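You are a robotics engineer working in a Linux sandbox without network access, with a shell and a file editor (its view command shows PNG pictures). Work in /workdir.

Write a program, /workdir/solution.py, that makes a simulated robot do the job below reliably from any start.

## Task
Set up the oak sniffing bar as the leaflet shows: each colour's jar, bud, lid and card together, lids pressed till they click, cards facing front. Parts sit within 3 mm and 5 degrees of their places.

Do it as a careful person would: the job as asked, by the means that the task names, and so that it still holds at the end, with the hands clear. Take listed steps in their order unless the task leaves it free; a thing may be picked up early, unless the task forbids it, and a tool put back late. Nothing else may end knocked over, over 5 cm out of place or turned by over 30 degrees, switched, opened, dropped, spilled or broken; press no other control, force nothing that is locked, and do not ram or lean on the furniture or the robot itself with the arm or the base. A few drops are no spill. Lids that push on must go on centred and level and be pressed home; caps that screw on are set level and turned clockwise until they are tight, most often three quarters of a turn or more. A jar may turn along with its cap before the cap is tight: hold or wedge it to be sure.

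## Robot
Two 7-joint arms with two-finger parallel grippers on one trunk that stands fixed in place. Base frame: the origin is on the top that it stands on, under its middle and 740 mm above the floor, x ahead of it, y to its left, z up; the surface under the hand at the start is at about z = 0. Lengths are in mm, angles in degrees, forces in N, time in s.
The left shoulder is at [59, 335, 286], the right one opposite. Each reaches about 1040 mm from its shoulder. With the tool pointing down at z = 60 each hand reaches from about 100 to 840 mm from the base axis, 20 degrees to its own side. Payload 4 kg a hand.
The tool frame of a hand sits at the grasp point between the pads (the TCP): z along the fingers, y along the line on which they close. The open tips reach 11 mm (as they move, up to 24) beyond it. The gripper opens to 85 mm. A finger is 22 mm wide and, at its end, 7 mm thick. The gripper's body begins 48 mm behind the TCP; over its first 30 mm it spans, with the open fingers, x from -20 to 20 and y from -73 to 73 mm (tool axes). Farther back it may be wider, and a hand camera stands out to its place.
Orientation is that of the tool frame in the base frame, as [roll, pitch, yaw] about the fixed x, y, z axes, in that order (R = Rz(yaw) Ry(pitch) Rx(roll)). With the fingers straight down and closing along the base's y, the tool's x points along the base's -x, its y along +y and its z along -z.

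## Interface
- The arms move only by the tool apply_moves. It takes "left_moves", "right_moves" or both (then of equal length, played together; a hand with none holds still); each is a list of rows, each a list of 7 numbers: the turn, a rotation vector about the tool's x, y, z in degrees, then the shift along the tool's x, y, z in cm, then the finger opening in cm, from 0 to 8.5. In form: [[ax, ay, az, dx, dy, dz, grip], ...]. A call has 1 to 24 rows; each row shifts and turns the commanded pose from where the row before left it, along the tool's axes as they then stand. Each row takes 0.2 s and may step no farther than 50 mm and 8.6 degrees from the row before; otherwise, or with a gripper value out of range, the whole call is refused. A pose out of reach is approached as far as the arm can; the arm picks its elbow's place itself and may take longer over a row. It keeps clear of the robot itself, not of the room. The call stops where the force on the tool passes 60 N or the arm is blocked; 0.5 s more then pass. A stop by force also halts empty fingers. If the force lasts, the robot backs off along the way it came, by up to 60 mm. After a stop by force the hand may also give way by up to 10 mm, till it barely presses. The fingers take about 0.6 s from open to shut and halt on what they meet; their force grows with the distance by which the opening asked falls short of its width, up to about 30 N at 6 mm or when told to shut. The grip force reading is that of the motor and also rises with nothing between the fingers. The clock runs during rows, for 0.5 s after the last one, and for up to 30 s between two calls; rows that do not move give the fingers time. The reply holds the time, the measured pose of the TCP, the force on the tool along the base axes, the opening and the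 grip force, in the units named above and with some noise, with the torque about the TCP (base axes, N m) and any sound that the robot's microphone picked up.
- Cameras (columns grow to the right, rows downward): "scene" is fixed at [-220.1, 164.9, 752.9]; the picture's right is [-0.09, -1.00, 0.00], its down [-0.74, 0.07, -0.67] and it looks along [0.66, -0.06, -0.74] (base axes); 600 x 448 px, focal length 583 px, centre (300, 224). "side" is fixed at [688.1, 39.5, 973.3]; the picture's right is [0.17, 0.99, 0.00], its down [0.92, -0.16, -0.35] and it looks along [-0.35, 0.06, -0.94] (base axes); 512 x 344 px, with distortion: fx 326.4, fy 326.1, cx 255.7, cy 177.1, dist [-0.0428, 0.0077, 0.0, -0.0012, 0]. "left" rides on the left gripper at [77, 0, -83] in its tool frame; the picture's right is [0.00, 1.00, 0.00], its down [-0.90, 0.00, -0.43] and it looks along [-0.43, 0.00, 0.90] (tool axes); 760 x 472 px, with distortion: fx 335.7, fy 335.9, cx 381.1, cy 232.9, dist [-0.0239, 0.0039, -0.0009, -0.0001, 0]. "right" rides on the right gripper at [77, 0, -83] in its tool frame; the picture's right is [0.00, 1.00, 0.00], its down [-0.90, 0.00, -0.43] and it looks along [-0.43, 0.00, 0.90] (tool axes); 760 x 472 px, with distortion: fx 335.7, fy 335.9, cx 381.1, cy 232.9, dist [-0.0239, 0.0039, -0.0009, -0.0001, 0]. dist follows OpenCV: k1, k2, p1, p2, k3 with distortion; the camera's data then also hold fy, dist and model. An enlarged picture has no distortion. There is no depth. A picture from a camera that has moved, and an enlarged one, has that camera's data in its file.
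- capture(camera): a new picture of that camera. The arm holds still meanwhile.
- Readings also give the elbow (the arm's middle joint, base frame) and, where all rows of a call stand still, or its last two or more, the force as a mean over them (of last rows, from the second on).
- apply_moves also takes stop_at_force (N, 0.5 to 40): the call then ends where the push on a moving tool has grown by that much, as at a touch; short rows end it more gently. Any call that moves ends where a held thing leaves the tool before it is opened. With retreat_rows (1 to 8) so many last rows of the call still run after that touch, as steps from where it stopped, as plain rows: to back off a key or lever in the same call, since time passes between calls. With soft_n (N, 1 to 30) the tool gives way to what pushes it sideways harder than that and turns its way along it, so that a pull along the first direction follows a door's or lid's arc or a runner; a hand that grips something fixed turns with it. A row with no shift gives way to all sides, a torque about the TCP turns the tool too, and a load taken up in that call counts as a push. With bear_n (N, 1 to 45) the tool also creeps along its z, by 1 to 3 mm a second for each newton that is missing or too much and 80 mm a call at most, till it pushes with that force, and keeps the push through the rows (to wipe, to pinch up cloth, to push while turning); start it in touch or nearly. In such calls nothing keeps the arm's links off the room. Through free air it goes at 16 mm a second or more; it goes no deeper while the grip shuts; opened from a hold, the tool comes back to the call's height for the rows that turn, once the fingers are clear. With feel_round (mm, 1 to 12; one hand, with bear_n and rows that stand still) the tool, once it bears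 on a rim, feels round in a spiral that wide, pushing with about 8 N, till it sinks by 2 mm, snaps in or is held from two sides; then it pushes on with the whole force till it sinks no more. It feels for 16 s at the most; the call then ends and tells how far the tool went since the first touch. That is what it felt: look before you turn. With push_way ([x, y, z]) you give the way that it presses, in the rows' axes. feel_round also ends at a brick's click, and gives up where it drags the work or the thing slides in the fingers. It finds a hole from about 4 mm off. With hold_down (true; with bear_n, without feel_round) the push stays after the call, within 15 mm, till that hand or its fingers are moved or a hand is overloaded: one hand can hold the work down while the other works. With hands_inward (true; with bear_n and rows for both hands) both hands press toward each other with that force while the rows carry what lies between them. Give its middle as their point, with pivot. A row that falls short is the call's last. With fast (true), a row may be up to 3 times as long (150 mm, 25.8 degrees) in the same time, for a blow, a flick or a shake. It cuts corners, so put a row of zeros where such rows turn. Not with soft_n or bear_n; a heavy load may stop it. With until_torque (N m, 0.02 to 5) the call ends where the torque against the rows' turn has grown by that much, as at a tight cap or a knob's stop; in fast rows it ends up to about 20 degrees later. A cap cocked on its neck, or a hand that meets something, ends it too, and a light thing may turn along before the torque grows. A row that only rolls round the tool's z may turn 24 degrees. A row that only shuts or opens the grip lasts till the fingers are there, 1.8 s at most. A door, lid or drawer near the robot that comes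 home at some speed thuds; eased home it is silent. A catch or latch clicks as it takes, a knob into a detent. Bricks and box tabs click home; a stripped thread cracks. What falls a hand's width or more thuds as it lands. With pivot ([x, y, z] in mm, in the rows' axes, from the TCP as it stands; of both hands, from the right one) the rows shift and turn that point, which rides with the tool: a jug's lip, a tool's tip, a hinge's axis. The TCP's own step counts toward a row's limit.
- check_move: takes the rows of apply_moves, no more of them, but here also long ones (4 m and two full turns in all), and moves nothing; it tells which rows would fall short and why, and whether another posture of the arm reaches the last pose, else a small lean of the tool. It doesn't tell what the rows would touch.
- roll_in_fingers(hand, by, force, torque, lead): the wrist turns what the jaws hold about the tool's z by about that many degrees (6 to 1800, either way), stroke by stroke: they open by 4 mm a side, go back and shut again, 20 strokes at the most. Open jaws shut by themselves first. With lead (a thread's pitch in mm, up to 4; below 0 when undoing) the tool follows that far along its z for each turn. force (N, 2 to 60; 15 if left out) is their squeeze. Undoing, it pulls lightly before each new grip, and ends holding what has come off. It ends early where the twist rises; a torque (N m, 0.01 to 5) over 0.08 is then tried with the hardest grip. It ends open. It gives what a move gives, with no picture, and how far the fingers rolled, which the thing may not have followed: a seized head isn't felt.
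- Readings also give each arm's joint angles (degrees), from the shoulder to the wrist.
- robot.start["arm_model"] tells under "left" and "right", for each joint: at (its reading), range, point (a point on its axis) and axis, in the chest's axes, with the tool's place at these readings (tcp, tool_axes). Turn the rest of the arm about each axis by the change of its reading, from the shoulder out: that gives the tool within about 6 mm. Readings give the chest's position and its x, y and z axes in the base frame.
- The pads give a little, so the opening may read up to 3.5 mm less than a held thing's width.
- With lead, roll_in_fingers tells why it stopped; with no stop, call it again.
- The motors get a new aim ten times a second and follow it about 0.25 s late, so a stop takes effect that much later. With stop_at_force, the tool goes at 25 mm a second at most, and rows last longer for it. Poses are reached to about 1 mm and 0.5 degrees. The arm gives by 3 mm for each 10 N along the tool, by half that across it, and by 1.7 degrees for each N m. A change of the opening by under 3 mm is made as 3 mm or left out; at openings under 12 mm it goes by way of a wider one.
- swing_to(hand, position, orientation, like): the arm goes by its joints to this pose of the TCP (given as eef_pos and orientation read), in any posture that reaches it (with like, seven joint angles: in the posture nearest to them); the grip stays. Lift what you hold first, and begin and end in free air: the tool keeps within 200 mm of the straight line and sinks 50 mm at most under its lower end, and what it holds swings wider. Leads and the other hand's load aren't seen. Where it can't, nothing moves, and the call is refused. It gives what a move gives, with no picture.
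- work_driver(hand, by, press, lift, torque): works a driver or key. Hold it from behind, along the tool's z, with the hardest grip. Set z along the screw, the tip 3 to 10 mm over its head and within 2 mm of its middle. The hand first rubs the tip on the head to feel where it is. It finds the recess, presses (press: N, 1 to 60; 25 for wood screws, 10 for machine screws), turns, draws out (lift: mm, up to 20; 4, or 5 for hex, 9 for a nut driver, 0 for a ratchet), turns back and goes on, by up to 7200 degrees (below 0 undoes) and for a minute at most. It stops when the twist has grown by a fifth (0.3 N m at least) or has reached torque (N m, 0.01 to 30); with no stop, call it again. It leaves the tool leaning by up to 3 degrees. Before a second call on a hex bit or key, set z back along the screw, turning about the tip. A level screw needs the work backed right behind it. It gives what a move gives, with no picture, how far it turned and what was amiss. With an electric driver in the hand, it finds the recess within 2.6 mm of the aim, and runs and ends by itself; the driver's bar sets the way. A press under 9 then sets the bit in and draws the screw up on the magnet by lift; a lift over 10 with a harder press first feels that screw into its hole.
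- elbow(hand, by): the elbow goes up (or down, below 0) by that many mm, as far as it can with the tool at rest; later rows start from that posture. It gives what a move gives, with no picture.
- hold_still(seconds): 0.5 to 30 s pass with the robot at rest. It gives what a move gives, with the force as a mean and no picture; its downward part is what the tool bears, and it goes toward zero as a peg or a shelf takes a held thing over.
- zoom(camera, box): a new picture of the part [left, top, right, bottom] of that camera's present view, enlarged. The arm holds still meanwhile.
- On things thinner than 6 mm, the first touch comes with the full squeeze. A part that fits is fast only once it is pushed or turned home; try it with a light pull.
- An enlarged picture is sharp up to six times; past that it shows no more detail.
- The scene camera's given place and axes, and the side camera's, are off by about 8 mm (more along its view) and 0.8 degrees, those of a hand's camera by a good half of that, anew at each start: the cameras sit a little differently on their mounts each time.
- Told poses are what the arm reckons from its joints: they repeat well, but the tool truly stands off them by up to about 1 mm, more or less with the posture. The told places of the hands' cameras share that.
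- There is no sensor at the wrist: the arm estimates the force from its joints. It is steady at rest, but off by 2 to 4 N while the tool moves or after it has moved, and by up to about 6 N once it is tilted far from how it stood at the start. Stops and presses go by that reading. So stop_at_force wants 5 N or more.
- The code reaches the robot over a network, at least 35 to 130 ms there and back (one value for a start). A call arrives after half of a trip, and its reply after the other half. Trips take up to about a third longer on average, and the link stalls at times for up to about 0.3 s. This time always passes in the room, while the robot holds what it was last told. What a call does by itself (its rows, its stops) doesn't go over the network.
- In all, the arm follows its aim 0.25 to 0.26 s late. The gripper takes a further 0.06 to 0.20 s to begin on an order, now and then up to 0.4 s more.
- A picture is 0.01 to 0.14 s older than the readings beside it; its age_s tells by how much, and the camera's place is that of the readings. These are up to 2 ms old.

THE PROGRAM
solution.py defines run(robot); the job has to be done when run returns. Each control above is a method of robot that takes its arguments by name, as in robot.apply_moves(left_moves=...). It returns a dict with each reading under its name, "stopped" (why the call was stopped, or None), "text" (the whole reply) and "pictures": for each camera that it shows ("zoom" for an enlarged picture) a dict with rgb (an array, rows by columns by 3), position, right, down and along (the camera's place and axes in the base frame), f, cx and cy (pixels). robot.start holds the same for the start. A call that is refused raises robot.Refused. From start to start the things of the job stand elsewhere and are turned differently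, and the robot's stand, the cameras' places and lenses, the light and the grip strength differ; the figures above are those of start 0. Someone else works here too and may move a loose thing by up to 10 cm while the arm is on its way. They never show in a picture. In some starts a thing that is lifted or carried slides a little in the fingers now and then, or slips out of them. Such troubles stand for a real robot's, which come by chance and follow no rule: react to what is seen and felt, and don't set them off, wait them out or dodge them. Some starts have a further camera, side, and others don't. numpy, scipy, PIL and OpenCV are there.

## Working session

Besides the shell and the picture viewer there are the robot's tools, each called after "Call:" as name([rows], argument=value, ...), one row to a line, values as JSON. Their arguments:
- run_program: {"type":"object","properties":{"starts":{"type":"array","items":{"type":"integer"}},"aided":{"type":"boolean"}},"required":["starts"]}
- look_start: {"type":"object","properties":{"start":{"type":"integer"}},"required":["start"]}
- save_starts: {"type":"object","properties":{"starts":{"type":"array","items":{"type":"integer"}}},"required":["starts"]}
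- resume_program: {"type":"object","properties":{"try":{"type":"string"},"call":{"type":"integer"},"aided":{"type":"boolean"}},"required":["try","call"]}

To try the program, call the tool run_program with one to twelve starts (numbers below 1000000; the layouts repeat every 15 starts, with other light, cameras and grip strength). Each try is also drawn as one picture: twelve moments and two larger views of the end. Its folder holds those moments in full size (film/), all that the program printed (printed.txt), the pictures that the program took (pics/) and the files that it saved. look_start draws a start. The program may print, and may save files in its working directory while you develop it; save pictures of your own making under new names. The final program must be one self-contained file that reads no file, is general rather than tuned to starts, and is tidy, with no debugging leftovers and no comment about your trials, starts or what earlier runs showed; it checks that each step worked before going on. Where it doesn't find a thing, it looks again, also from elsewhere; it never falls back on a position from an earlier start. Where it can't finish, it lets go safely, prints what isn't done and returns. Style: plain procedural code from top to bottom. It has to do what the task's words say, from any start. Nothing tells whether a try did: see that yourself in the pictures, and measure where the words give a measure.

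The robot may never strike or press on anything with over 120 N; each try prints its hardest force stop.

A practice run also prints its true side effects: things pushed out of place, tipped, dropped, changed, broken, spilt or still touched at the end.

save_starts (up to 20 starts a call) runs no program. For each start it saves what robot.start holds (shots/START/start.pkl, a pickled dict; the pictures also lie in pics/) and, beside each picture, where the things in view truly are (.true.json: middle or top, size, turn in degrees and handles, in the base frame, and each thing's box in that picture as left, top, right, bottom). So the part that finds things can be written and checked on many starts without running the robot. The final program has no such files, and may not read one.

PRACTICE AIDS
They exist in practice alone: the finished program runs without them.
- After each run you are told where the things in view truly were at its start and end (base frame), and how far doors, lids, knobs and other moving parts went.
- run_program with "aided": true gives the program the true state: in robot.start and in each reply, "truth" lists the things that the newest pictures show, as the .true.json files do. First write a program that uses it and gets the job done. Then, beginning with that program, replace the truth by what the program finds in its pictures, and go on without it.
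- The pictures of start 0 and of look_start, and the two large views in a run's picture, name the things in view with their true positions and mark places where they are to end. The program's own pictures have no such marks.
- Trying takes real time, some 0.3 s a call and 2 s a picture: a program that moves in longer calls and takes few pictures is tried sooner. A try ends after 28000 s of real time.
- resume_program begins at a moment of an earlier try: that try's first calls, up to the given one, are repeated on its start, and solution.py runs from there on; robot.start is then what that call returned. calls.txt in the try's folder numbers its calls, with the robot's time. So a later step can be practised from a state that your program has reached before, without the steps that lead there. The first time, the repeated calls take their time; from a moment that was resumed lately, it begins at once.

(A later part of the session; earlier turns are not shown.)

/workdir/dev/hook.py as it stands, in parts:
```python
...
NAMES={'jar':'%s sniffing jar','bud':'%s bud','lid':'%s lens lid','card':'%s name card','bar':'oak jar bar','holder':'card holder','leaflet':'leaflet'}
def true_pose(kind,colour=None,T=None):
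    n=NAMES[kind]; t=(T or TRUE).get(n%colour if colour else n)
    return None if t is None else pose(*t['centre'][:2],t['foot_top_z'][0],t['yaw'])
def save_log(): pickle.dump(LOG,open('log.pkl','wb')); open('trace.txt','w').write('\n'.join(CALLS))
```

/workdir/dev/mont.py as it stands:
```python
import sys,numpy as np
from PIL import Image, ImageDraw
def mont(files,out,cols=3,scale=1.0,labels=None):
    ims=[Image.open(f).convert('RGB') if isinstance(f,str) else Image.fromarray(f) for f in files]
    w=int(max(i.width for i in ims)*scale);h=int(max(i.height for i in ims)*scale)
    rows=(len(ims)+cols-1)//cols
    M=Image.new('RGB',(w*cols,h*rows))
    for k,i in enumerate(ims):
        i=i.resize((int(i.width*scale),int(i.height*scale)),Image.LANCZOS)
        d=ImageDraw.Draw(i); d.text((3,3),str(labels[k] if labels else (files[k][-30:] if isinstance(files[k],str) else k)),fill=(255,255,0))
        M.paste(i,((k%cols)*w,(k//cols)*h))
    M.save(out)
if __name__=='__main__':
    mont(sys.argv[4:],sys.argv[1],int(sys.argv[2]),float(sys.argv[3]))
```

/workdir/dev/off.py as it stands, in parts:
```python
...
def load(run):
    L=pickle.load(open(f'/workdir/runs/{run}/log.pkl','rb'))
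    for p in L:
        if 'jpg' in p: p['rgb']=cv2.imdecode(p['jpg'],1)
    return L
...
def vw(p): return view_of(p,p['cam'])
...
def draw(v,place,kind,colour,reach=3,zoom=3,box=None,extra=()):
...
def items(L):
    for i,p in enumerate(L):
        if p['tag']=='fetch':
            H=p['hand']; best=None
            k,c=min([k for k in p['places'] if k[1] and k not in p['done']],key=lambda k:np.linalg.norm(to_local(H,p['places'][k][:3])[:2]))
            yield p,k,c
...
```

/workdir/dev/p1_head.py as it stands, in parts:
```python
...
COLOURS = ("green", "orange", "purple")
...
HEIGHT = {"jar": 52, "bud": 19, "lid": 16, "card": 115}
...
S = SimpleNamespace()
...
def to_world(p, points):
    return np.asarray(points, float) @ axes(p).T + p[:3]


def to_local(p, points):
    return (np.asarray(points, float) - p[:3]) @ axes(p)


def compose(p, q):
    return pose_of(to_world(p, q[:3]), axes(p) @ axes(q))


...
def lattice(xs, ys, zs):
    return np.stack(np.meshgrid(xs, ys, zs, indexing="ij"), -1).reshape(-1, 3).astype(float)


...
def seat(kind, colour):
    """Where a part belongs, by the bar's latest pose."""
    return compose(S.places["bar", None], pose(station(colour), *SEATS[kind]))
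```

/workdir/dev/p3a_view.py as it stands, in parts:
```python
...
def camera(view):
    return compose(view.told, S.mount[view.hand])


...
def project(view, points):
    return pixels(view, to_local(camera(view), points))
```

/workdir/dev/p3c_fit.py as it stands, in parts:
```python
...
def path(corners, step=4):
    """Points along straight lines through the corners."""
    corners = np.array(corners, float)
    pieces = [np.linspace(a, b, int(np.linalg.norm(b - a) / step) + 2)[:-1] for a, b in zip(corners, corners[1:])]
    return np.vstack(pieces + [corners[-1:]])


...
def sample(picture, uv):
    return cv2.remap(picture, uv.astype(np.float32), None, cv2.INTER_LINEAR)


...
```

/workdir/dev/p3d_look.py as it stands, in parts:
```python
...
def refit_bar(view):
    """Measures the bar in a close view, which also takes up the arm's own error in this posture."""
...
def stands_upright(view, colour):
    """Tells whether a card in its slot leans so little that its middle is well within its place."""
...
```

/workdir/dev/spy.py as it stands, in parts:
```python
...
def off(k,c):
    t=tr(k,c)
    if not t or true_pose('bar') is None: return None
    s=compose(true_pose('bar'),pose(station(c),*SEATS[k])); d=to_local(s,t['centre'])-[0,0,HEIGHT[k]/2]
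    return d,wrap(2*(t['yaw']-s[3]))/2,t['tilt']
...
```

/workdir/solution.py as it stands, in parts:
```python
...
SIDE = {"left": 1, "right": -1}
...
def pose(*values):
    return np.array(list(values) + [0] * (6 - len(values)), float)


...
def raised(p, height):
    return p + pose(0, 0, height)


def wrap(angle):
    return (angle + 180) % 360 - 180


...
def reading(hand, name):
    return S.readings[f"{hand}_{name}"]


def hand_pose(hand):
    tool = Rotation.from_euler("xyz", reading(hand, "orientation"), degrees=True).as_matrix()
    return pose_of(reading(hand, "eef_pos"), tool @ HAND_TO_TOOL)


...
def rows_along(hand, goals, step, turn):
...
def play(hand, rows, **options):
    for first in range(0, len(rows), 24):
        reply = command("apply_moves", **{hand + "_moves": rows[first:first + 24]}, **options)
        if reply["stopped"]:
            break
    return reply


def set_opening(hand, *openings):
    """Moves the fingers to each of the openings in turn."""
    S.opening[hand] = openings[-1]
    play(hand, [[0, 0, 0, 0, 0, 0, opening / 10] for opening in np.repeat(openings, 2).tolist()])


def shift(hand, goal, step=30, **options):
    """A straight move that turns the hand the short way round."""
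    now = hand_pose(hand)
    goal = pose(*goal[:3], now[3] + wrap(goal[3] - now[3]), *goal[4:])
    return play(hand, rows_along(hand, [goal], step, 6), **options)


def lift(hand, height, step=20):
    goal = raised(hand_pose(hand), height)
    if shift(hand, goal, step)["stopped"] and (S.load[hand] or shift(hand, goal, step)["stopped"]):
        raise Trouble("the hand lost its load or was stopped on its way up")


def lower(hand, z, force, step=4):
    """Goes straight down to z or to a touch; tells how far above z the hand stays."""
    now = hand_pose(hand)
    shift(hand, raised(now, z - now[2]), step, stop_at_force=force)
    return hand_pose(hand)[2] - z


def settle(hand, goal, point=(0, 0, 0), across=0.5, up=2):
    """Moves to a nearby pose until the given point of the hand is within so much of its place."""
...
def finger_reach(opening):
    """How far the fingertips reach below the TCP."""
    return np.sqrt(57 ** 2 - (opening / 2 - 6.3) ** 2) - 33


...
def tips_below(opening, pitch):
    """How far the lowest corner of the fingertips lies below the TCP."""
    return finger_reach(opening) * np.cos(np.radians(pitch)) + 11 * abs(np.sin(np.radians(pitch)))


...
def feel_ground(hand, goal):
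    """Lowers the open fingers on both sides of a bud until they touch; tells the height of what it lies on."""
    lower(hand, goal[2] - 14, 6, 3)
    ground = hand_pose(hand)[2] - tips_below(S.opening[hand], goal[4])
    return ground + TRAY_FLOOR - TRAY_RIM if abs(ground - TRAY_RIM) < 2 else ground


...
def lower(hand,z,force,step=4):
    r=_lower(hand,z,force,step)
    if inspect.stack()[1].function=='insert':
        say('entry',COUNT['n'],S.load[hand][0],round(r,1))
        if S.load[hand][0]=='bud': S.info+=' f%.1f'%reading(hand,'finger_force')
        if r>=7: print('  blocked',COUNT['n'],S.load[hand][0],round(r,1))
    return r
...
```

View /workdir/dev/m1.png

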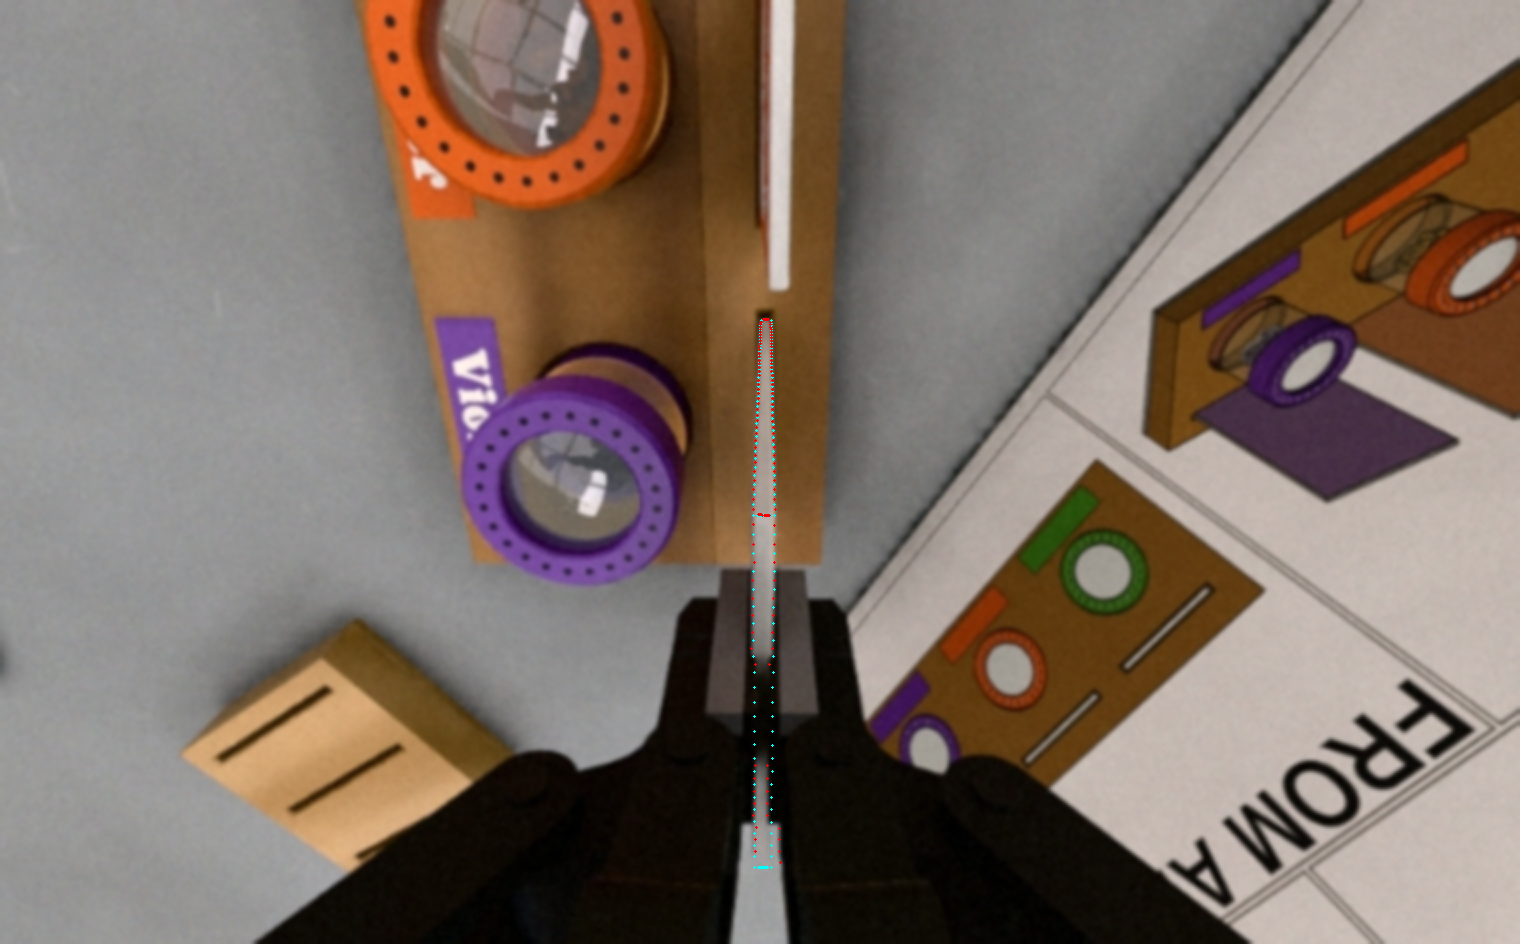

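```bash
cd /workdir; cat > dev/t5.py <<'E'
exec(open('dev/off.py').read())
runs=sorted(os.path.basename(d) for d in glob.glob('runs/062_*')+glob.glob('runs/057_*'))
for r in runs:
    L=pickle.load(open(f'/workdir/runs/{r}/log.pkl','rb'))
    out=[];last=None
    for p in L:
        if p['tag']=='aim' and p.get('load'):
            k,g=p['load']; pl=compose(p['hand'],g); c=to_world(pl,(0,0,HEIGHT[k]/2))
            cands=[(np.linalg.norm(c-p['truth'][NAMES[k]%cc]['centre']),cc) for cc in COLOURS if NAMES[k]%cc in p['truth']]
            d,cc=min(cands); t=p['truth'][NAMES[k]%cc]
            if last!=(k,cc) and (d>2.2 or t['tilt']>2): out.append('%d %s %s %s t%d'%(p['n'],k,cc[0],to_local(p['hand'],t['centre']).round(1)-to_local(p['hand'],c).round(1),t['tilt']))
            last=(k,cc)
    print(r,out)
E
python dev/t5.py
cat > dev/t6.py <<'E'
exec(open('dev/off.py').read())
L=load('062_start17')
ims=[]
for p in L:
    if p['n'] in (417,480,491,504,543,554):
        S.mount[p['cam']]=p['mount']; S.places=dict(p['places']); S.done=set(p['done'])
        v=vw(p); refit_bar(v); r=stands_upright(v,'green')
        ims.append(draw(v,S.dbg2[0],'card','green',3,2,box=(250,330)))
im=np.vstack([np.hstack(ims[:3]),np.hstack(ims[3:])])
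cv2.imwrite('dev/m1.png',cv2.cvtColor(im,cv2.COLOR_RGB2BGR))
E
python dev/t6.py
```

```text
057_start0 []
057_start12 []
057_start3 []
057_start7 ['117 jar o [ 0.9 -1.9  0.8] t0', '191 bud g [-2.6  0.2  0.3] t1']
062_start15 ['582 bud o [ 115.6 -138.7 -107. ] t0']
062_start16 []
062_start17 []
062_start19 []
062_start20 []
062_start21 []
062_start22 ['220 bud g [-2.6 -0.2  0.9] t0', '520 lid p [ 2.6  0.4 -0.2] t0', '551 card g [2.5 0.3 0.7] t0']
062_start27 ['509 bud p [ 2.7  0.8 -0.1] t0']
```

View /workdir/dev/m1.png

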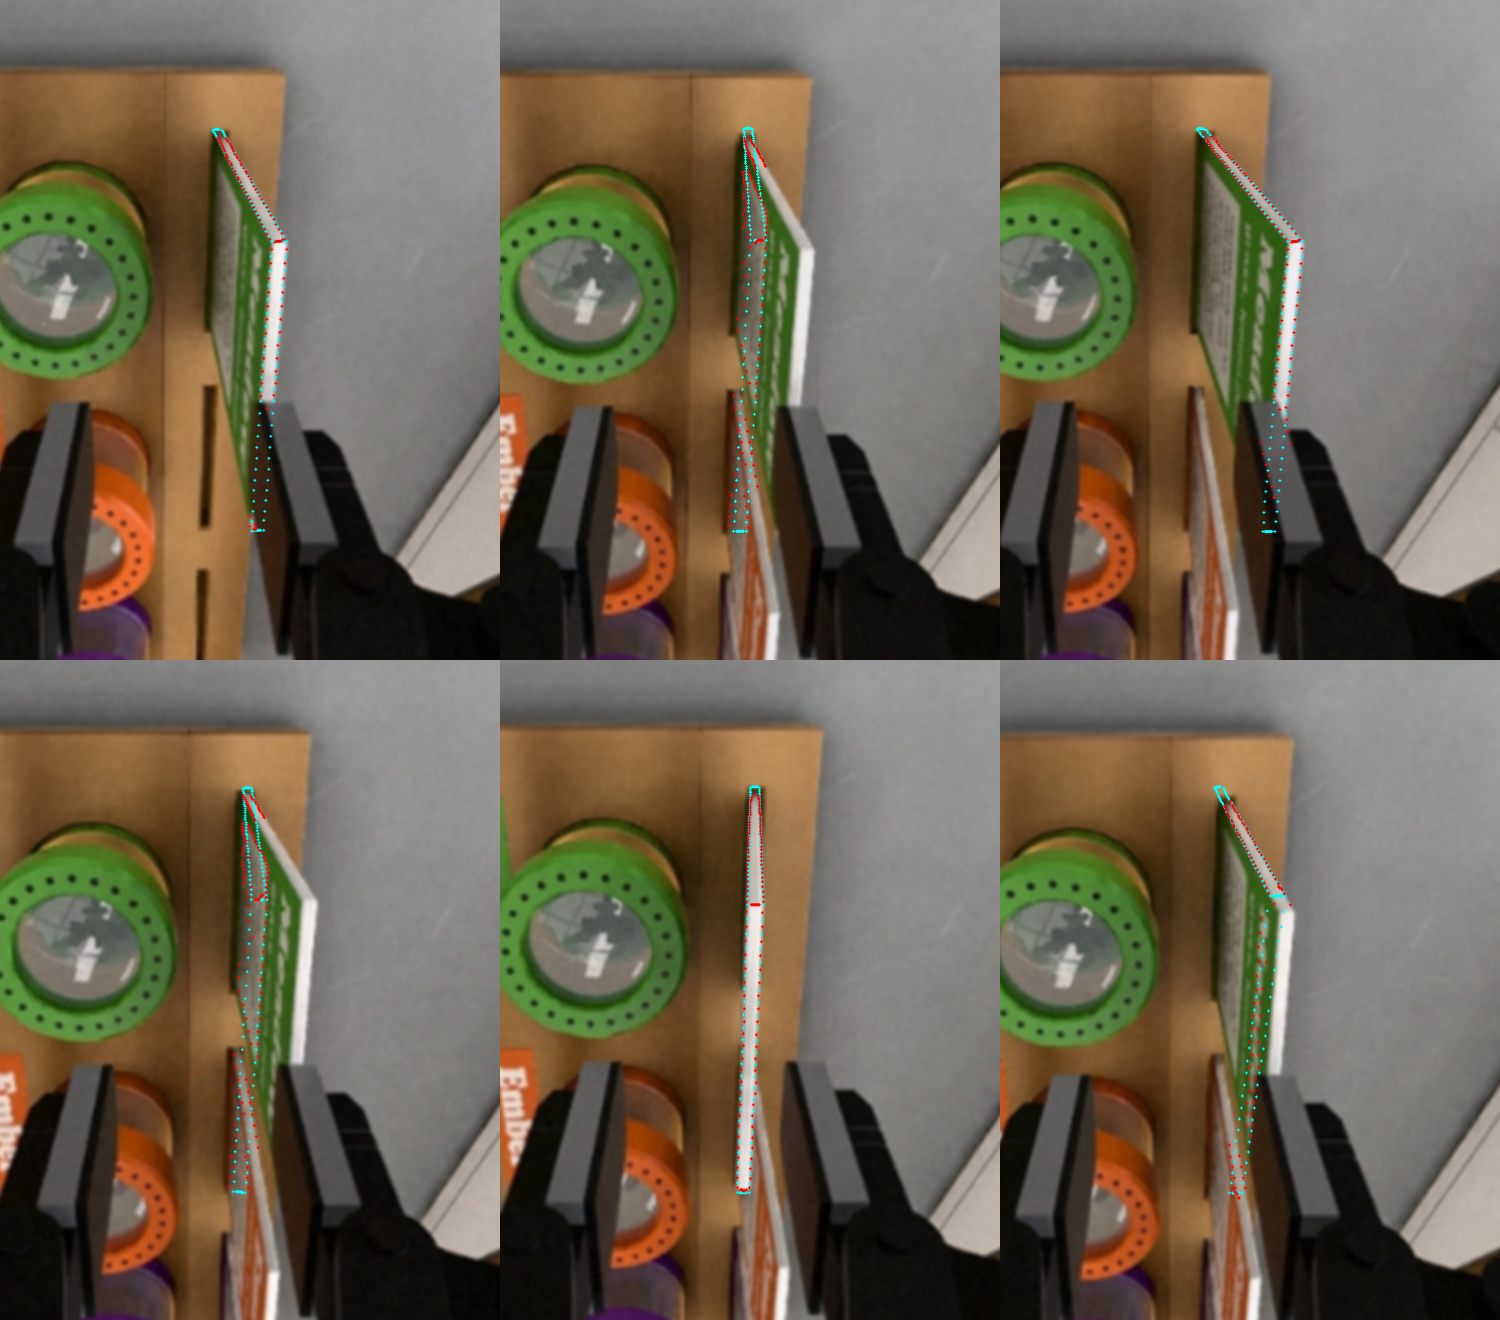

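```bash
cd /workdir; cat > dev/t7.py <<'E'
exec(open('dev/off.py').read())
def top_offset(view,colour):
    slot = seat("card", colour)
    along, across = np.arange(4, 33, 2) * np.sign(to_local(slot, camera(view)[:3])[0]), np.arange(-14, 12, 0.25)
    points = to_world(slot, lattice(along, across, [HEIGHT["card"]])).reshape(len(along), len(across), 3)
    white = np.percentile(sample(view.soft, project(view, points)).min(2), 25, axis=0)
    rise = white[6:] - white[:-6]
    r2=rise.copy(); i=rise.argmax(); r2[max(i-8,0):i+9]=0
    return across[i]+0.75+1.4, rise.max(), r2.max()
import multiprocessing as mp
def do(r):
    L=load(r); out=[]
    for p in L:
        if p['tag']=='straighten':
            S.mount[p['cam']]=p['mount']; S.places=dict(p['places']); S.done=set(p['done'])
            c=min(COLOURS,key=lambda c:np.linalg.norm((seat('card',c)-p['hand'])[:2]))
            v=vw(p)
            try: refit_bar(v)
            except Exception as e: out.append((r,p['n'],c,'bar',0,0,0,0)); continue
            t=p['truth'][NAMES['card']%c]; tb=true_pose('bar',T=p['truth'])
            d=to_local(seat('card',c),t['centre'])
            out.append((r,p['n'],c,*top_offset(v,c),d[1],t['tilt']))
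    return out
runs=sorted(os.path.basename(d) for d in glob.glob('runs/062_*'))
with mp.Pool(4) as P: R=sum(P.map(do,runs),[])
pickle.dump(R,open('dev/t7.pkl','wb'))
from collections import defaultdict
D=defaultdict(list)
for x in R:
    if x[3]=='bar': print(x); continue
    D[x[7]].append(x)
for t in sorted(D):
    a=np.array([x[3:7] for x in D[t]])
    print('tilt',t,len(a),'abs offset pct',np.percentile(abs(a[:,0]),[0,5,50,95,100]).round(1),'rise min',a[:,1].min().round(2),'ratio max',(a[:,2]/a[:,1]).max().round(2))
for x in R:
    if x[3]!='bar' and (abs(abs(x[3])-2*x[7])>2.5 or x[5]/x[4]>0.6): print(x)
E
nproc; time python dev/t7.py
```

```text
2
tilt 0 20 abs offset pct [0.1 0.1 0.4 0.4 0.4] rise min 0.69 ratio max 0.7
tilt 1 156 abs offset pct [1.9 2.1 2.6 3.2 3.2] rise min 0.68 ratio max 0.68
tilt 2 62 abs offset pct [2.9 3.2 3.6 4.6 4.9] rise min 0.72 ratio max 0.58
tilt 3 1 abs offset pct [6.2 6.2 6.2 6.2 6.2] rise min 1.19 ratio max 0.37
tilt 5 157 abs offset pct [ 8.2  8.4  8.6  8.9 10.6] rise min 0.43 ratio max 0.98
('062_start15', 1474, 'green', np.float64(-0.10000000000000009), np.float32(0.7540363), np.float32(0.47261965), np.float64(-0.18933265147486916), 0)
('062_start21', 450, 'green', np.float64(8.65), np.float32(0.77273816), np.float32(0.48545167), np.float64(5.16303695136846), 5)
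('062_start21', 789, 'green', np.float64(8.9), np.float32(0.7592134), np.float32(0.4889356), np.float64(5.673660222782381), 5)
('062_start21', 1076, 'green', np.float64(8.9), np.float32(0.8198127), np.float32(0.53462255), np.float64(4.9136723381592455), 5)
('062_start21', 1385, 'green', np.float64(8.65), np.float32(0.82465506), np.float32(0.5650103), np.float64(5.051327096793981), 5)
('062_start21', 1400, 'green', np.float64(8.9), np.float32(0.8418374), np.float32(0.5143075), np.float64(5.7707653198248465), 5)
('062_start21', 1580, 'green', np.float64(8.65), np.float32(0.7995319), np.float32(0.5309533), np.float64(5.699657109581449), 5)
('062_start21', 1604, 'green', np.float64(8.65), np.float32(0.79563844), np.float32(0.5188769), np.float64(6.10283407941905), 5)
('062_start22', 826, 'purple', np.float64(-10.6), np.float32(0.45445007), np.float32(0.4449824), np.float64(-2.8764279423294634), 5)
('062_start22', 956, 'purple', np.float64(-10.6), np.float32(0.4879785), np.float32(0.45654142), np.float64(-2.6301297497252305), 5)
('062_start27', 773, 'orange', np.float64(2.65), np.float32(1.2166004), np.float32(0.768028), np.float64(1.3113597088956717), 1)
('062_start27', 784, 'orange', np.float64(2.65), np.float32(1.2306553), np.float32(0.80088466), np.float64(2.185893226665422), 1)
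('062_start27', 808, 'orange', np.float64(2.4), np.float32(1.2022719), np.float32(0.8175284), np.float64(1.9745748191106098), 1)
('062_start27', 823, 'orange', np.float64(2.65), np.float32(1.218931), np.float32(0.79198104), np.float64(2.4522800400033073), 1)
('062_start27', 849, 'orange', np.float64(2.4), np.float32(1.1999689), np.float32(0.8188284), np.float64(2.1664543985747136), 1)
('062_start27', 862, 'orange', np.float64(2.9), np.float32(1.2494781), np.float32(0.7810765), np.float64(2.168131093336916), 1)
('062_start27', 889, 'orange', np.float64(2.65), np.float32(1.1838527), np.float32(0.78845143), np.float64(1.3195640171609708), 1)
('062_start27', 900, 'orange', np.float64(2.9), np.float32(1.218794), np.float32(0.7997734), np.float64(2.369804258492253), 1)
('062_start27', 1020, 'purple', np.float64(-0.3500000000000001), np.float32(1.037061), np.float32(0.6342781), np.float64(0.21772895677292445), 0)
('062_start27', 1126, 'purple', np.float64(-0.3500000000000001), np.float32(0.99717283), np.float32(0.69424963), np.float64(0.24412325651838113), 0)
real	0m26.922s
user	0m47.678s
sys	0m1.334s
```

```bash
cd /workdir; ls -la dev/old; cat dev/x2.py; grep -n -A14 'def pinch' dev/old/p4* | head -80; for s in 15 27; do echo == $s; cat runs/062_start$s/printed.txt | grep -v -E 'CARD|card' | head -40; done
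```

```text
total 64
drwxr-xr-x 2 agent agent 4096 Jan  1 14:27 .
drwxr-xr-x 3 agent agent 4096 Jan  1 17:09 ..
-rw-r--r-- 1 agent agent 4629 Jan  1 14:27 p1_head.py
-rw-r--r-- 1 agent agent 9723 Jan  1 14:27 p2_move.py
-rw-r--r-- 1 agent agent 1923 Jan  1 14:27 p3a_view.py
-rw-r--r-- 1 agent agent 5646 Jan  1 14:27 p3b_find.py
-rw-r--r-- 1 agent agent 6442 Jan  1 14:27 p3c_fit.py
-rw-r--r-- 1 agent agent 6696 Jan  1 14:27 p3d_look.py
-rw-r--r-- 1 agent agent 7089 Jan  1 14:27 p4_steps.py

def run(robot):
    S.robot,S.readings,S.clicks=robot,robot.start,0
    S.opening={'right':34,'left':85}; S.load=dict.fromkeys(SIDE); S.places={}; S.done=set(); S.active=h='right'; S.mount=dict.fromkeys(SIDE,pose())
    def T():
        for t in robot.capture(camera=h)['truth']:
            if t['name']=='purple bud': return pose(*t['centre'],t['yaw']),t['tilt']
    H=hand_pose(h); out={}
    shift(h,raised(H,22)); t2,a2=T(); home=t2.copy()
    for i in range(24):
        hh=[16.6,17.1,17.6][i%3]; pitch=[0,-10][i//3%2]
        goal=compose(pose(*t2[:2],10,t2[3]+180*round(wrap(H[3]-t2[3])/180),pitch),pose(0,0,finger_reach(21)))
        set_opening(h,31); settle(h,raised(goal,20),across=.4); g=feel_ground(h,goal); G=hand_pose(h)
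        shift(h,raised(G,4.5),4); set_opening(h,28,24.8,27.2,24,27.2,23.2,26.4,22.4,26)
        G[2]=g+hh-abs(G[4])/12+tips_below(13,G[4]); settle(h,G,across=1,up=.3)
        for a in np.arange(13.5,9,-.125):
            set_opening(h,a+3.2,a); f=reading(h,'finger_force')
            if f>1.15: break
        gap=reading(h,'finger_gap'); lift(h,12); t1,a1=T()
        if t1[2]<20: out.setdefault(hh,[]).append('a%.1f f%.1f MISS'%(a,f)); t2=t1; continue
        P=raised(G,14); play(h,rows_along(h,[raised(P,40),P+pose(0,0,40,30),raised(P,40),P,P],40,8)); t1,a1=T(); f2=reading(h,'finger_force')
        lower(h,G[2]+2.5,6,3); set_opening(h,a+3.2); g2=reading(h,'finger_gap'); lift(h,15); t2,a2=T(); d=to_local(t1,t2[:3])
        out.setdefault(hh,[]).append('a%.1f/%.1f/%.1f f%.1f,%.1f z%d t%d d%.0f,%.0f,y%d'%(a,gap,g2,f,f2,t1[2]-28,a1,d[0],d[1],wrap(2*(t2[3]-t1[3]))/2))
    for k,v in out.items(): print(k,'\n  '.join(v))
    save_log()
== 15
  survey jar orange [ -4.  -8.   0. 126.]
  unwind 178 insert left
TROUBLE 235 set_up bud green the grip missed
  MOVED 241 green bud by 10 z14 t0
  MOVED 241 sample tray by 4 z4 t0
bud g 392,-94,-30 y-71 t0 g3.9 a9.5 f0.6 p-9 NOT SEEN
TROUBLE 301 set_up bud green the grip missed
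bud g 392,-96,-30 y-70 t0 g4.1 a9.5 f0.1 p20 NOT SEEN
TROUBLE 360 set_up bud green the grip missed
  MOVED 366 green bud by 4 z14 t1
TROUBLE 403 set_up bud orange the grip missed
  MOVED 411 orange bud by 9 z14 t0
bud o 223,-147,-30 y-36 t0 g4.2 a9.5 f0.1 p-10 NOT SEEN
TROUBLE 467 set_up bud orange the grip missed
  MOVED 472 orange bud by 8 z14 t0
bud o 216,-143,-30 y-35 t0 g4.0 a9.5 f0.4 p0 NOT SEEN
TROUBLE 536 set_up bud orange the grip missed
  MOVED 541 orange bud by 6 z14 t0
bud p 161,-112,-30 y-34 t0 g4.2 a10.4 f1.7 p0 f0.0 NOT SEEN
TROUBLE 600 set_up bud purple it is not seen in its jar
bud p 161,-112,-30 y-34 t0 g4.2 a10.4 f1.7 p0 f0.0 NOT SEEN
bud p 161,-111,-30 y-33 t0 g4.0 a11.0 f1.4 p0 f0.0 NOT SEEN
TROUBLE 661 set_up bud purple it is not seen in its jar
bud p 161,-111,-30 y-33 t0 g4.0 a11.0 f1.4 p0 f0.0 NOT SEEN
bud p 161,-111,-30 y-31 t0 g4.1 a11.1 f1.2 p0 f0.0 NOT SEEN
TROUBLE 722 set_up bud purple it is not seen in its jar
bud g 394,-99,-30 y-54 t0 g4.1 a11.1 f1.2 p0 f0.0 NOT SEEN
TROUBLE 783 set_up bud green the grip missed
bud g 395,-101,-30 y-59 t0 g4.2 a9.5 f0.3 p-9 NOT SEEN
TROUBLE 843 set_up bud green the grip missed
bud g 398,-102,-30 y-53 t1 g4.2 a9.5 f1.0 p19 NOT SEEN
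bud o 212,-142,-30 y-26 t0 g4.2 a9.5 f1.0 p19 NOT SEEN
bud o 214,-140,-30 y-25 t0 g4.1 a10.8 f1.3 p0 f0.0 NOT SEEN
TROUBLE 928 set_up bud orange it is not seen in its jar
bud o 214,-140,-30 y-25 t0 g4.1 a10.8 f1.3 p0 f0.0 NOT SEEN
bud o 213,-140,-30 y-26 t0 g4.3 a10.2 f1.7 p0 f0.2 NOT SEEN
TROUBLE 1004 set_up bud orange it is not seen in its jar
bud o 213,-140,-30 y-26 t0 g4.3 a10.2 f1.7 p0 f0.2 NOT SEEN
bud p 161,-113,-30 y-35 t0 g4.3 a10.2 f1.7 p0 f0.2 NOT SEEN
bud p 162,-112,-30 y-35 t0 g4.2 a11.8 f1.4 p-10 f0.0 NOT SEEN
== 27
  survey jar orange [-7. -6.  0. 37.]
  MOVED 116 orange sniffing jar by 80 z26 t0
  blocked 173 jar 14.1
TROUBLE 232 set_up bud green the grip missed
  MOVED 237 green bud by 10 z14 t0
bud g 407,-126,-30 y55 t0 g3.9 a9.5 f0.3 p-9 NOT SEEN
bud g -1,0,1 y0 t0 g4.0 a10.5 f1.7 p0 f1.6 
TROUBLE 349 set_up bud orange the grip missed
  MOVED 354 orange bud by 5 z14 t0
bud o 226,-86,-30 y69 t0 g3.9 a9.5 f0.1 p9 NOT SEEN
TROUBLE 411 set_up bud orange the grip missed
  MOVED 416 orange bud by 9 z14 t0
bud o 231,-79,-30 y50 t0 g3.8 a9.5 f0.1 p-10 NOT SEEN
TROUBLE 475 set_up bud orange the grip missed
  MOVED 481 orange bud by 5 z14 t0
bud p -1,-2,1 y5 t0 g3.8 a11.2 f1.2 p-10 f1.0 
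bud o 236,-77,-30 y32 t0 g3.8 a11.2 f1.2 p-10 f1.0 NOT SEEN
  !! stopped 567 stopped in row 4 (right hand): the force on the tool passed its limit 
TROUBLE 590 set_up bud orange the grip missed
  MOVED 596 orange bud by 49 z10 t0
bud o 280,-56,-34 y-22 t0 g2.3 a9.5 f0.1 p-9 NOT SEEN
TROUBLE 599 set_up bud orange no hand finds a clear way there
bud o 280,-56,-34 y-22 t0  NOT SEEN
Not done: the orange bud (last trouble: it does not stay upright)
Not done: the orange lid (last trouble: it does not stay upright)
gg1.6 oooooooooooooooppp0.1 g2.1 ooooooooo0.1 p0.1 g2.4 
1132 1454.2
```

```bash
cd /workdir; grep -E '^(19[0-9]|2[0-4][0-9]) ' runs/062_start15/trace.txt | cut -c1-140; python - <<'E'
import json,glob
for s in (0,15,12):
    for f in glob.glob(f'shots/{s}/**/*scene*.true.json',recursive=True)[:1]:
        T=json.load(open(f))
        T=T if isinstance(T,list) else T.get('things',T)
        for t in T:
            if 'bud' in t['name']: print(s,t)
E
```

```text
190 shift<lower<lower<insert l [337.9  41.2  60.6 116.1   0.2   0.6] gap 50.0/33.3 ask 0.0 F[-0.7, -0.4, 1.6] q[31, 35, -19, 113, 19, 33, 0]
191 set_opening<put<set_up<attempt l [337.9  41.2  60.5 116.1   0.2   0.6] gap 68.0/0.0 ask 68.0 F[-0.6, -0.7, 1.2] q[31, 35, -19, 113, 19, 
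192 shift<lift<put<set_up l [338.   40.8 121.2 116.1   0.3   0.6] gap 68.0/0.0 ask 68.0 F[-1.7, -0.8, -0.2] q[28, 28, -23, 110, 15, 43, 3]  
193 look<set_up<attempt<run l [338.   40.8 121.2 116.1   0.3   0.6] gap 68.0/0.0 ask 68.0 F[-1.7, -0.8, -0.2] q[28, 28, -23, 110, 15, 43, 3]
194 approach<reach_for<fetch<fetch l [338.   40.8 121.2 116.1   0.3   0.6] gap 68.0/0.0 ask 31.0 F[-1.7, -0.8, -0.2] q[28, 28, -23, 110, 15,
195 follow<approach<reach_for<fetch l [126.6  25.3 121.6 141.5 -10.   -0.2] gap 30.8/0.1 ask 31.0 F[1.9, -1.6, 0.5] q[55, 24, -21, 118, 3, 4
196 look<reach_for<fetch<fetch l [126.6  25.3 121.6 141.5 -10.   -0.2] gap 30.8/0.1 ask 31.0 F[1.9, -1.6, 0.5] q[55, 24, -21, 118, 3, 46, -4
197 shift<settle<reach_for<fetch l [126.8  26.9  63.4 144.5 -10.2   0. ] gap 30.8/0.1 ask 31.0 F[-0.4, -0.8, 1.6] q[57, 32, -18, 122, 5, 34,
198 look<reach_for<fetch<fetch l [126.8  26.9  63.4 144.5 -10.2   0. ] gap 30.8/0.1 ask 31.0 F[-0.4, -0.8, 1.6] q[57, 32, -18, 122, 5, 34, -
199 shift<settle<reach_for<fetch l [126.8  26.5  63.6 145.3 -10.2   0. ] gap 30.8/0.0 ask 31.0 F[-0.3, -0.7, 2.3] q[57, 31, -18, 122, 5, 34,
200 shift<settle<reach_for<fetch l [126.5  27.   64.5 145.3  -9.5   0.1] gap 30.8/0.0 ask 31.0 F[0.2, -0.8, 1.6] q[58, 31, -18, 123, 5, 34, 
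201 shift<lower<lower<feel_ground l [125.6  26.8  28.7 145.3  -9.5   0.1] gap 30.8/0.1 ask 31.0 F[-0.6, 0.5, 3.0] q[60, 36, -15, 124, 7, 27,
202 shift<pinch<pinch<fetch l [125.7  27.   33.6 145.3  -9.4   0.1] gap 30.8/0.0 ask 31.0 F[-0.6, 0.3, -0.5] q[60, 35, -16, 124, 7, 28, -45]
203 set_opening<pinch<pinch<fetch l [125.6  27.   33.3 145.3  -9.4   0.1] gap 26.0/0.1 ask 26.0 F[-0.6, 0.3, -0.5] q[60, 35, -16, 124, 7, 28
204 shift<settle<pinch<pinch l [125.6  27.3  46.3 145.3  -9.4   0.1] gap 26.0/0.1 ask 26.0 F[-0.8, 0.6, -0.6] q[59, 33, -16, 124, 6, 30, -45
205 set_opening<pinch<pinch<fetch l [125.8  26.9  46.3 145.3  -9.7  -0.3] gap 12.8/0.1 ask 13.2 F[-1.6, -0.4, 0.1] q[59, 34, -16, 123, 6, 31
206 set_opening<pinch<pinch<fetch l [125.8  27.   46.2 145.3  -9.7  -0.3] gap 12.8/0.0 ask 13.1 F[-1.7, -0.4, 0.3] q[59, 34, -16, 123, 6, 31
207 set_opening<pinch<pinch<fetch l [125.8  26.8  46.1 145.3  -9.7  -0.3] gap 12.8/0.1 ask 13.0 F[-1.4, 0.7, 0.8] q[59, 34, -16, 123, 6, 31,
208 set_opening<pinch<pinch<fetch l [125.8  26.9  46.  145.3  -9.7  -0.3] gap 13.2/0.1 ask 12.9 F[-1.4, 0.5, 0.7] q[59, 34, -16, 123, 6, 31,
209 set_opening<pinch<pinch<fetch l [125.8  26.9  46.  145.3  -9.7  -0.3] gap 13.2/0.0 ask 12.8 F[-1.5, 0.8, 0.8] q[59, 34, -16, 123, 6, 31,
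210 set_opening<pinch<pinch<fetch l [125.8  26.9  45.9 145.3  -9.7  -0.3] gap 12.8/0.0 ask 12.6 F[-1.3, 0.7, 0.9] q[59, 34, -16, 123, 6, 31,
211 set_opening<pinch<pinch<fetch l [125.9  26.9  46.4 145.3  -9.7  -0.3] gap 12.0/0.4 ask 12.5 F[-0.8, 0.7, 0.3] q[59, 34, -16, 123, 6, 31,
212 set_opening<pinch<pinch<fetch l [125.9  27.   46.4 145.3  -9.4   0.1] gap 12.0/0.2 ask 12.4 F[-1.8, 1.1, 0.6] q[59, 33, -16, 124, 6, 30,
213 set_opening<pinch<pinch<fetch l [125.9  27.1  46.4 145.3  -9.4   0.1] gap 12.0/0.0 ask 12.2 F[-0.4, -0.3, 0.4] q[59, 33, -16, 124, 6, 30
214 set_opening<pinch<pinch<fetch l [125.8  27.1  46.3 145.3  -9.4   0.1] gap 12.0/0.1 ask 12.1 F[-0.4, -0.2, 0.4] q[59, 34, -16, 124, 6, 30
215 set_opening<pinch<pinch<fetch l [125.8  27.1  46.3 145.3  -9.4   0.1] gap 12.0/0.0 ask 12.0 F[-0.2, -0.2, 0.4] q[59, 34, -16, 124, 6, 30
216 set_opening<pinch<pinch<fetch l [125.8  27.1  46.3 145.3  -9.4   0.1] gap 12.0/0.1 ask 11.9 F[-0.3, -0.3, 0.3] q[59, 34, -16, 124, 6, 30
217 set_opening<pinch<pinch<fetch l [125.8  27.1  46.3 145.3  -9.4   0.1] gap 12.0/0.0 ask 11.8 F[-0.6, -0.3, 0.3] q[59, 34, -16, 124, 6, 30
218 set_opening<pinch<pinch<fetch l [125.9  27.   46.4 145.3  -9.4   0.1] gap 11.5/0.8 ask 11.6 F[-0.2, -0.7, 0.9] q[59, 33, -16, 124, 6, 30
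219 set_opening<pinch<pinch<fetch l [125.9  27.1  46.4 145.3  -9.4   0.1] gap 11.5/0.4 ask 11.5 F[-0.4, -0.2, 0.2] q[59, 33, -16, 124, 6, 30
220 set_opening<pinch<pinch<fetch l [125.9  27.1  46.5 145.3  -9.4   0.1] gap 11.5/0.1 ask 11.4 F[-0.2, -0.3, 0.4] q[59, 33, -16, 124, 6, 30
221 set_opening<pinch<pinch<fetch l [126.   26.4  46.3 145.3  -9.8  -0.1] gap 11.5/0.0 ask 11.2 F[-1.9, 0.9, 1.1] q[59, 34, -16, 123, 6, 31,
222 set_opening<pinch<pinch<fetch l [126.1  26.3  46.6 145.3  -9.8  -0.1] gap 10.8/0.4 ask 11.1 F[-1.2, 0.7, 2.4] q[59, 34, -16, 123, 6, 31,
223 set_opening<pinch<pinch<fetch l [126.1  26.5  46.6 145.3  -9.8  -0.1] gap 10.8/0.3 ask 11.0 F[-1.0, -0.2, 1.7] q[59, 34, -16, 123, 6, 31
224 set_opening<pinch<pinch<fetch l [126.   26.7  46.6 145.3  -9.8  -0.1] gap 10.8/0.2 ask 10.9 F[-1.1, 0.1, 0.8] q[59, 34, -16, 123, 6, 31,
225 set_opening<pinch<pinch<fetch l [126.   26.6  46.6 145.3  -9.8  -0.1] gap 10.8/0.1 ask 10.8 F[-1.7, 0.1, 0.8] q[59, 34, -16, 123, 6, 31,
226 set_opening<pinch<pinch<fetch l [125.8  26.8  46.6 145.3  -9.7  -0.2] gap 10.8/0.1 ask 10.6 F[-1.0, -0.3, 1.9] q[59, 34, -16, 123, 6, 31
227 set_opening<pinch<pinch<fetch l [125.9  26.6  46.1 145.3  -9.7  -0.1] gap 10.8/0.0 ask 10.5 F[-0.5, -0.8, 2.5] q[59, 34, -16, 123, 6, 31
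228 set_opening<pinch<pinch<fetch l [125.9  26.6  46.1 145.3  -9.7  -0.1] gap 10.8/0.0 ask 10.4 F[-0.3, -1.0, 1.2] q[59, 34, -16, 123, 6, 31
229 set_opening<pinch<pinch<fetch l [125.8  26.6  46.3 145.3  -9.7  -0.1] gap 10.0/0.2 ask 10.2 F[-0.3, -0.6, 1.7] q[59, 34, -16, 123, 6, 31
230 set_opening<pinch<pinch<fetch l [125.9  26.6  46.4 145.3  -9.7  -0.1] gap 10.0/0.6 ask 10.1 F[-0.6, -0.7, 1.0] q[59, 34, -16, 123, 6, 31
231 set_opening<pinch<pinch<fetch l [125.9  26.6  46.5 145.3  -9.7  -0.1] gap 9.5/0.0 ask 10.0 F[-0.5, -0.9, 0.8] q[59, 34, -16, 123, 6, 31,
232 set_opening<pinch<pinch<fetch l [125.9  26.7  46.5 145.3  -9.7  -0.1] gap 9.5/0.4 ask 9.9 F[-0.7, -0.6, 0.8] q[59, 34, -16, 123, 6, 31, 
233 set_opening<pinch<pinch<fetch l [126.   26.7  46.1 145.3  -9.7  -0.2] gap 9.2/0.6 ask 9.8 F[-0.8, -0.4, 1.1] q[59, 34, -16, 123, 6, 31, 
234 set_opening<pinch<pinch<fetch l [126.   26.8  46.2 145.3  -9.7  -0.2] gap 9.5/0.0 ask 9.6 F[-0.9, 0.0, 0.9] q[59, 34, -16, 123, 6, 31, -
235 set_opening<pinch<pinch<fetch l [126.   26.8  46.3 145.3  -9.7  -0.2] gap 9.5/0.6 ask 9.5 F[-1.2, -0.2, 0.7] q[59, 34, -16, 123, 6, 31, 
236 set_opening<free_hand<attempt<run l [126.   26.8  46.2 145.3  -9.8  -0.2] gap 27.2/0.1 ask 27.5 F[-1.2, -0.3, 0.3] q[59, 34, -16, 123, 6
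237 shift<lift<free_hand<attempt l [126.1  26.7 106.3 145.4  -9.7  -0.2] gap 27.2/0.1 ask 27.5 F[0.0, -0.4, -0.4] q[56, 25, -19, 120, 3, 42,
238 approach<look_down<find_again<set_up l [126.1  26.7 106.3 145.4  -9.7  -0.2] gap 27.2/0.1 ask 85.0 F[0.0, -0.4, -0.4] q[56, 25, -19, 120
239 follow<approach<look_down<find_again l [125.8  28.2 247.   12.2  -0.6  -0.1] gap 84.8/0.1 ask 85.0 F[0.0, 1.7, -1.6] q[30, 8, -52, 112, 
240 follow<approach<look_down<find_again l [126.2  27.9 259.8   0.1   0.   -0.3] gap 84.8/0.0 ask 85.0 F[0.9, 0.9, 0.0] q[27, 7, -54, 111, 6
241 look<look_down<find_again<set_up l [126.2  27.9 259.8   0.1   0.   -0.3] gap 84.8/0.0 ask 85.0 F[0.9, 0.9, 0.0] q[27, 7, -54, 111, 6, 64
242 approach<look_down<find_again<set_up l [126.2  27.9 259.8   0.1   0.   -0.3] gap 84.8/0.0 ask 85.0 F[0.9, 0.9, 0.0] q[27, 7, -54, 111, 6
243 follow<approach<look_down<find_again l [508.2 128.8 149.1  59.8   0.   -0. ] gap 84.8/0.0 ask 85.0 F[0.3, 0.0, 0.9] q[8, 36, -24, 90, 17
244 look<look_down<find_again<set_up l [508.2 128.8 149.1  59.8   0.   -0. ] gap 84.8/0.0 ask 85.0 F[0.3, 0.0, 0.9] q[8, 36, -24, 90, 17, 57
245 approach<reach_for<fetch<fetch l [508.2 128.8 149.1  59.8   0.   -0. ] gap 84.8/0.0 ask 31.0 F[0.3, 0.0, 0.9] q[8, 36, -24, 90, 17, 57, 
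246 follow<approach<reach_for<fetch l [124.9  25.7 119.4 -47.7  30.2  -0.1] gap 31.2/0.0 ask 31.0 F[-0.3, 1.0, 0.8] q[34, 51, -56, 102, 22, 
247 look<reach_for<fetch<fetch l [124.9  25.7 119.4 -47.7  30.2  -0.1] gap 31.2/0.0 ask 31.0 F[-0.3, 1.0, 0.8] q[34, 51, -56, 102, 22, 73, 1
248 shift<settle<reach_for<fetch l [125.3  25.9  60.4 -45.   30.   -0.4] gap 31.2/0.1 ask 31.0 F[-1.4, -0.6, 2.6] q[34, 56, -52, 104, 26, 64
249 shift<settle<reach_for<fetch l [125.2  27.2  61.7 -44.6  30.    0.4] gap 31.2/0.0 ask 31.0 F[-1.8, -0.2, 1.3] q[35, 56, -52, 104, 26, 65
0 {'name': 'green bud', 'centre': [125.0, 28.0, 14.0], 'size': [34.0, 22.0, 19.0], 'yaw': -36.0, 'tilt': 0, 'foot_top_z': [4.0, 23.0], 'box': [370, 375, 390, 397]}
0 {'name': 'orange bud', 'centre': [167.0, 114.0, 14.0], 'size': [34.0, 22.0, 19.0], 'yaw': -22.0, 'tilt': 0, 'foot_top_z': [4.0, 23.0], 'box': [305, 351, 322, 373]}
0 {'name': 'purple bud', 'centre': [146.0, 71.0, 14.0], 'size': [34.0, 22.0, 19.0], 'yaw': -8.0, 'tilt': 0, 'foot_top_z': [4.0, 23.0], 'box': [339, 362, 354, 385]}
15 {'name': 'green bud', 'centre': [125.0, 28.0, 14.0], 'size': [34.0, 22.0, 19.0], 'yaw': -36.0, 'tilt': 0, 'foot_top_z': [4.0, 23.0], 'box': [329, 388, 350, 409]}
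15 {'name': 'orange bud', 'centre': [167.0, 114.0, 14.0], 'size': [34.0, 22.0, 19.0], 'yaw': -22.0, 'tilt': 0, 'foot_top_z': [4.0, 23.0], 'box': [271, 353, 290, 374]}
15 {'name': 'purple bud', 'centre': [146.0, 71.0, 14.0], 'size': [34.0, 22.0, 19.0], 'yaw': -8.0, 'tilt': 0, 'foot_top_z': [4.0, 23.0], 'box': [302, 369, 318, 392]}
12 {'name': 'green bud', 'centre': [543.0, -400.0, 14.0], 'size': [34.0, 22.0, 19.0], 'yaw': 29.0, 'tilt': 0, 'foot_top_z': [4.0, 23.0], 'box': [330, 143, 340, 151]}
12 {'name': 'orange bud', 'centre': [483.0, -325.0, 14.0], 'size': [34.0, 22.0, 19.0], 'yaw': 43.0, 'tilt': 0, 'foot_top_z': [4.0, 23.0], 'box': [322, 166, 333, 173]}
12 {'name': 'purple bud', 'centre': [513.0, -362.0, 14.0], 'size': [34.0, 22.0, 19.0], 'yaw': 57.0, 'tilt': 0, 'foot_top_z': [4.0, 23.0], 'box': [326, 154, 337, 162]}
```

```bash
cd /workdir; cat > dev/x2.py <<'E'

def run(robot):
    S.robot,S.readings,S.clicks=robot,robot.start,0
    S.opening={'left':31,'right':85}; S.load=dict.fromkeys(SIDE); S.places={}; S.done=set(); S.active=h='left'; S.mount=dict.fromkeys(SIDE,pose())
    def T():
        for t in robot.capture(camera=h)['truth']:
            if t['name']=='green bud': return pose(*t['centre'],t['yaw']),t['tilt']
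    H=hand_pose(h); out={}
    t2,a2=T(); home=t2.copy()
    for i in range(18):
        hh=[15.8,16.5,15.0][i%3]; pitch=-10; dx=[0,2,-2][i//3%3]
        yaw=t2[3]+180*round(wrap(H[3]-t2[3])/180)
        goal=compose(pose(*t2[:2],10,yaw,pitch),pose(dx,0,finger_reach(13)))
        set_opening(h,31); settle(h,raised(goal,20),across=.4); g=feel_ground(h,goal); G=hand_pose(h)
        shift(h,raised(G,4.5),4); set_opening(h,28,24.8,27.2,24,27.2,23.2,26.4,22.4,26)
        G[2]=g+hh-abs(G[4])/12+tips_below(13,G[4]); settle(h,G,across=1,up=.3)
        fs=[]
        for a in np.arange(14.75+(15.8-hh)*1.15,10.5,-.125):
            set_opening(h,a+3.2,a); f=reading(h,'finger_force'); fs.append('%d'%round(f*10))
            if f>1.15: break
        gap=reading(h,'finger_gap'); lift(h,12); t1,a1=T(); d0=to_local(t2,t1[:3])
        head='dx%d g%.1f a%.1f [%s] push%.0f,%.0f'%(dx,g,a,' '.join(fs[-8:]),d0[0],d0[1])
        if t1[2]<20: out.setdefault(hh,[]).append(head+' MISS'); t2=t1; continue
        P=raised(G,14); play(h,rows_along(h,[raised(P,40),P+pose(0,0,40,30),raised(P,40),P,P],40,8)); t1,a1=T(); f2=reading(h,'finger_force')
        back=np.r_[(home-t1)[:2],0,0,0,0]; settle(h,P+back)
        lower(h,G[2]+2.5,6,3); set_opening(h,a+3.2); g2=reading(h,'finger_gap'); lift(h,15); t2,a2=T()
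        out.setdefault(hh,[]).append(head+' f%.1f z%d t%d'%(f2,t1[2]-28,a1))
    for k,v in out.items(): print(k,'\n  '+'\n  '.join(v))
    save_log()
E
cat dev/p[1-4]*.py dev/hook.py dev/x2.py > solution.py
```

```text
(no output)
```

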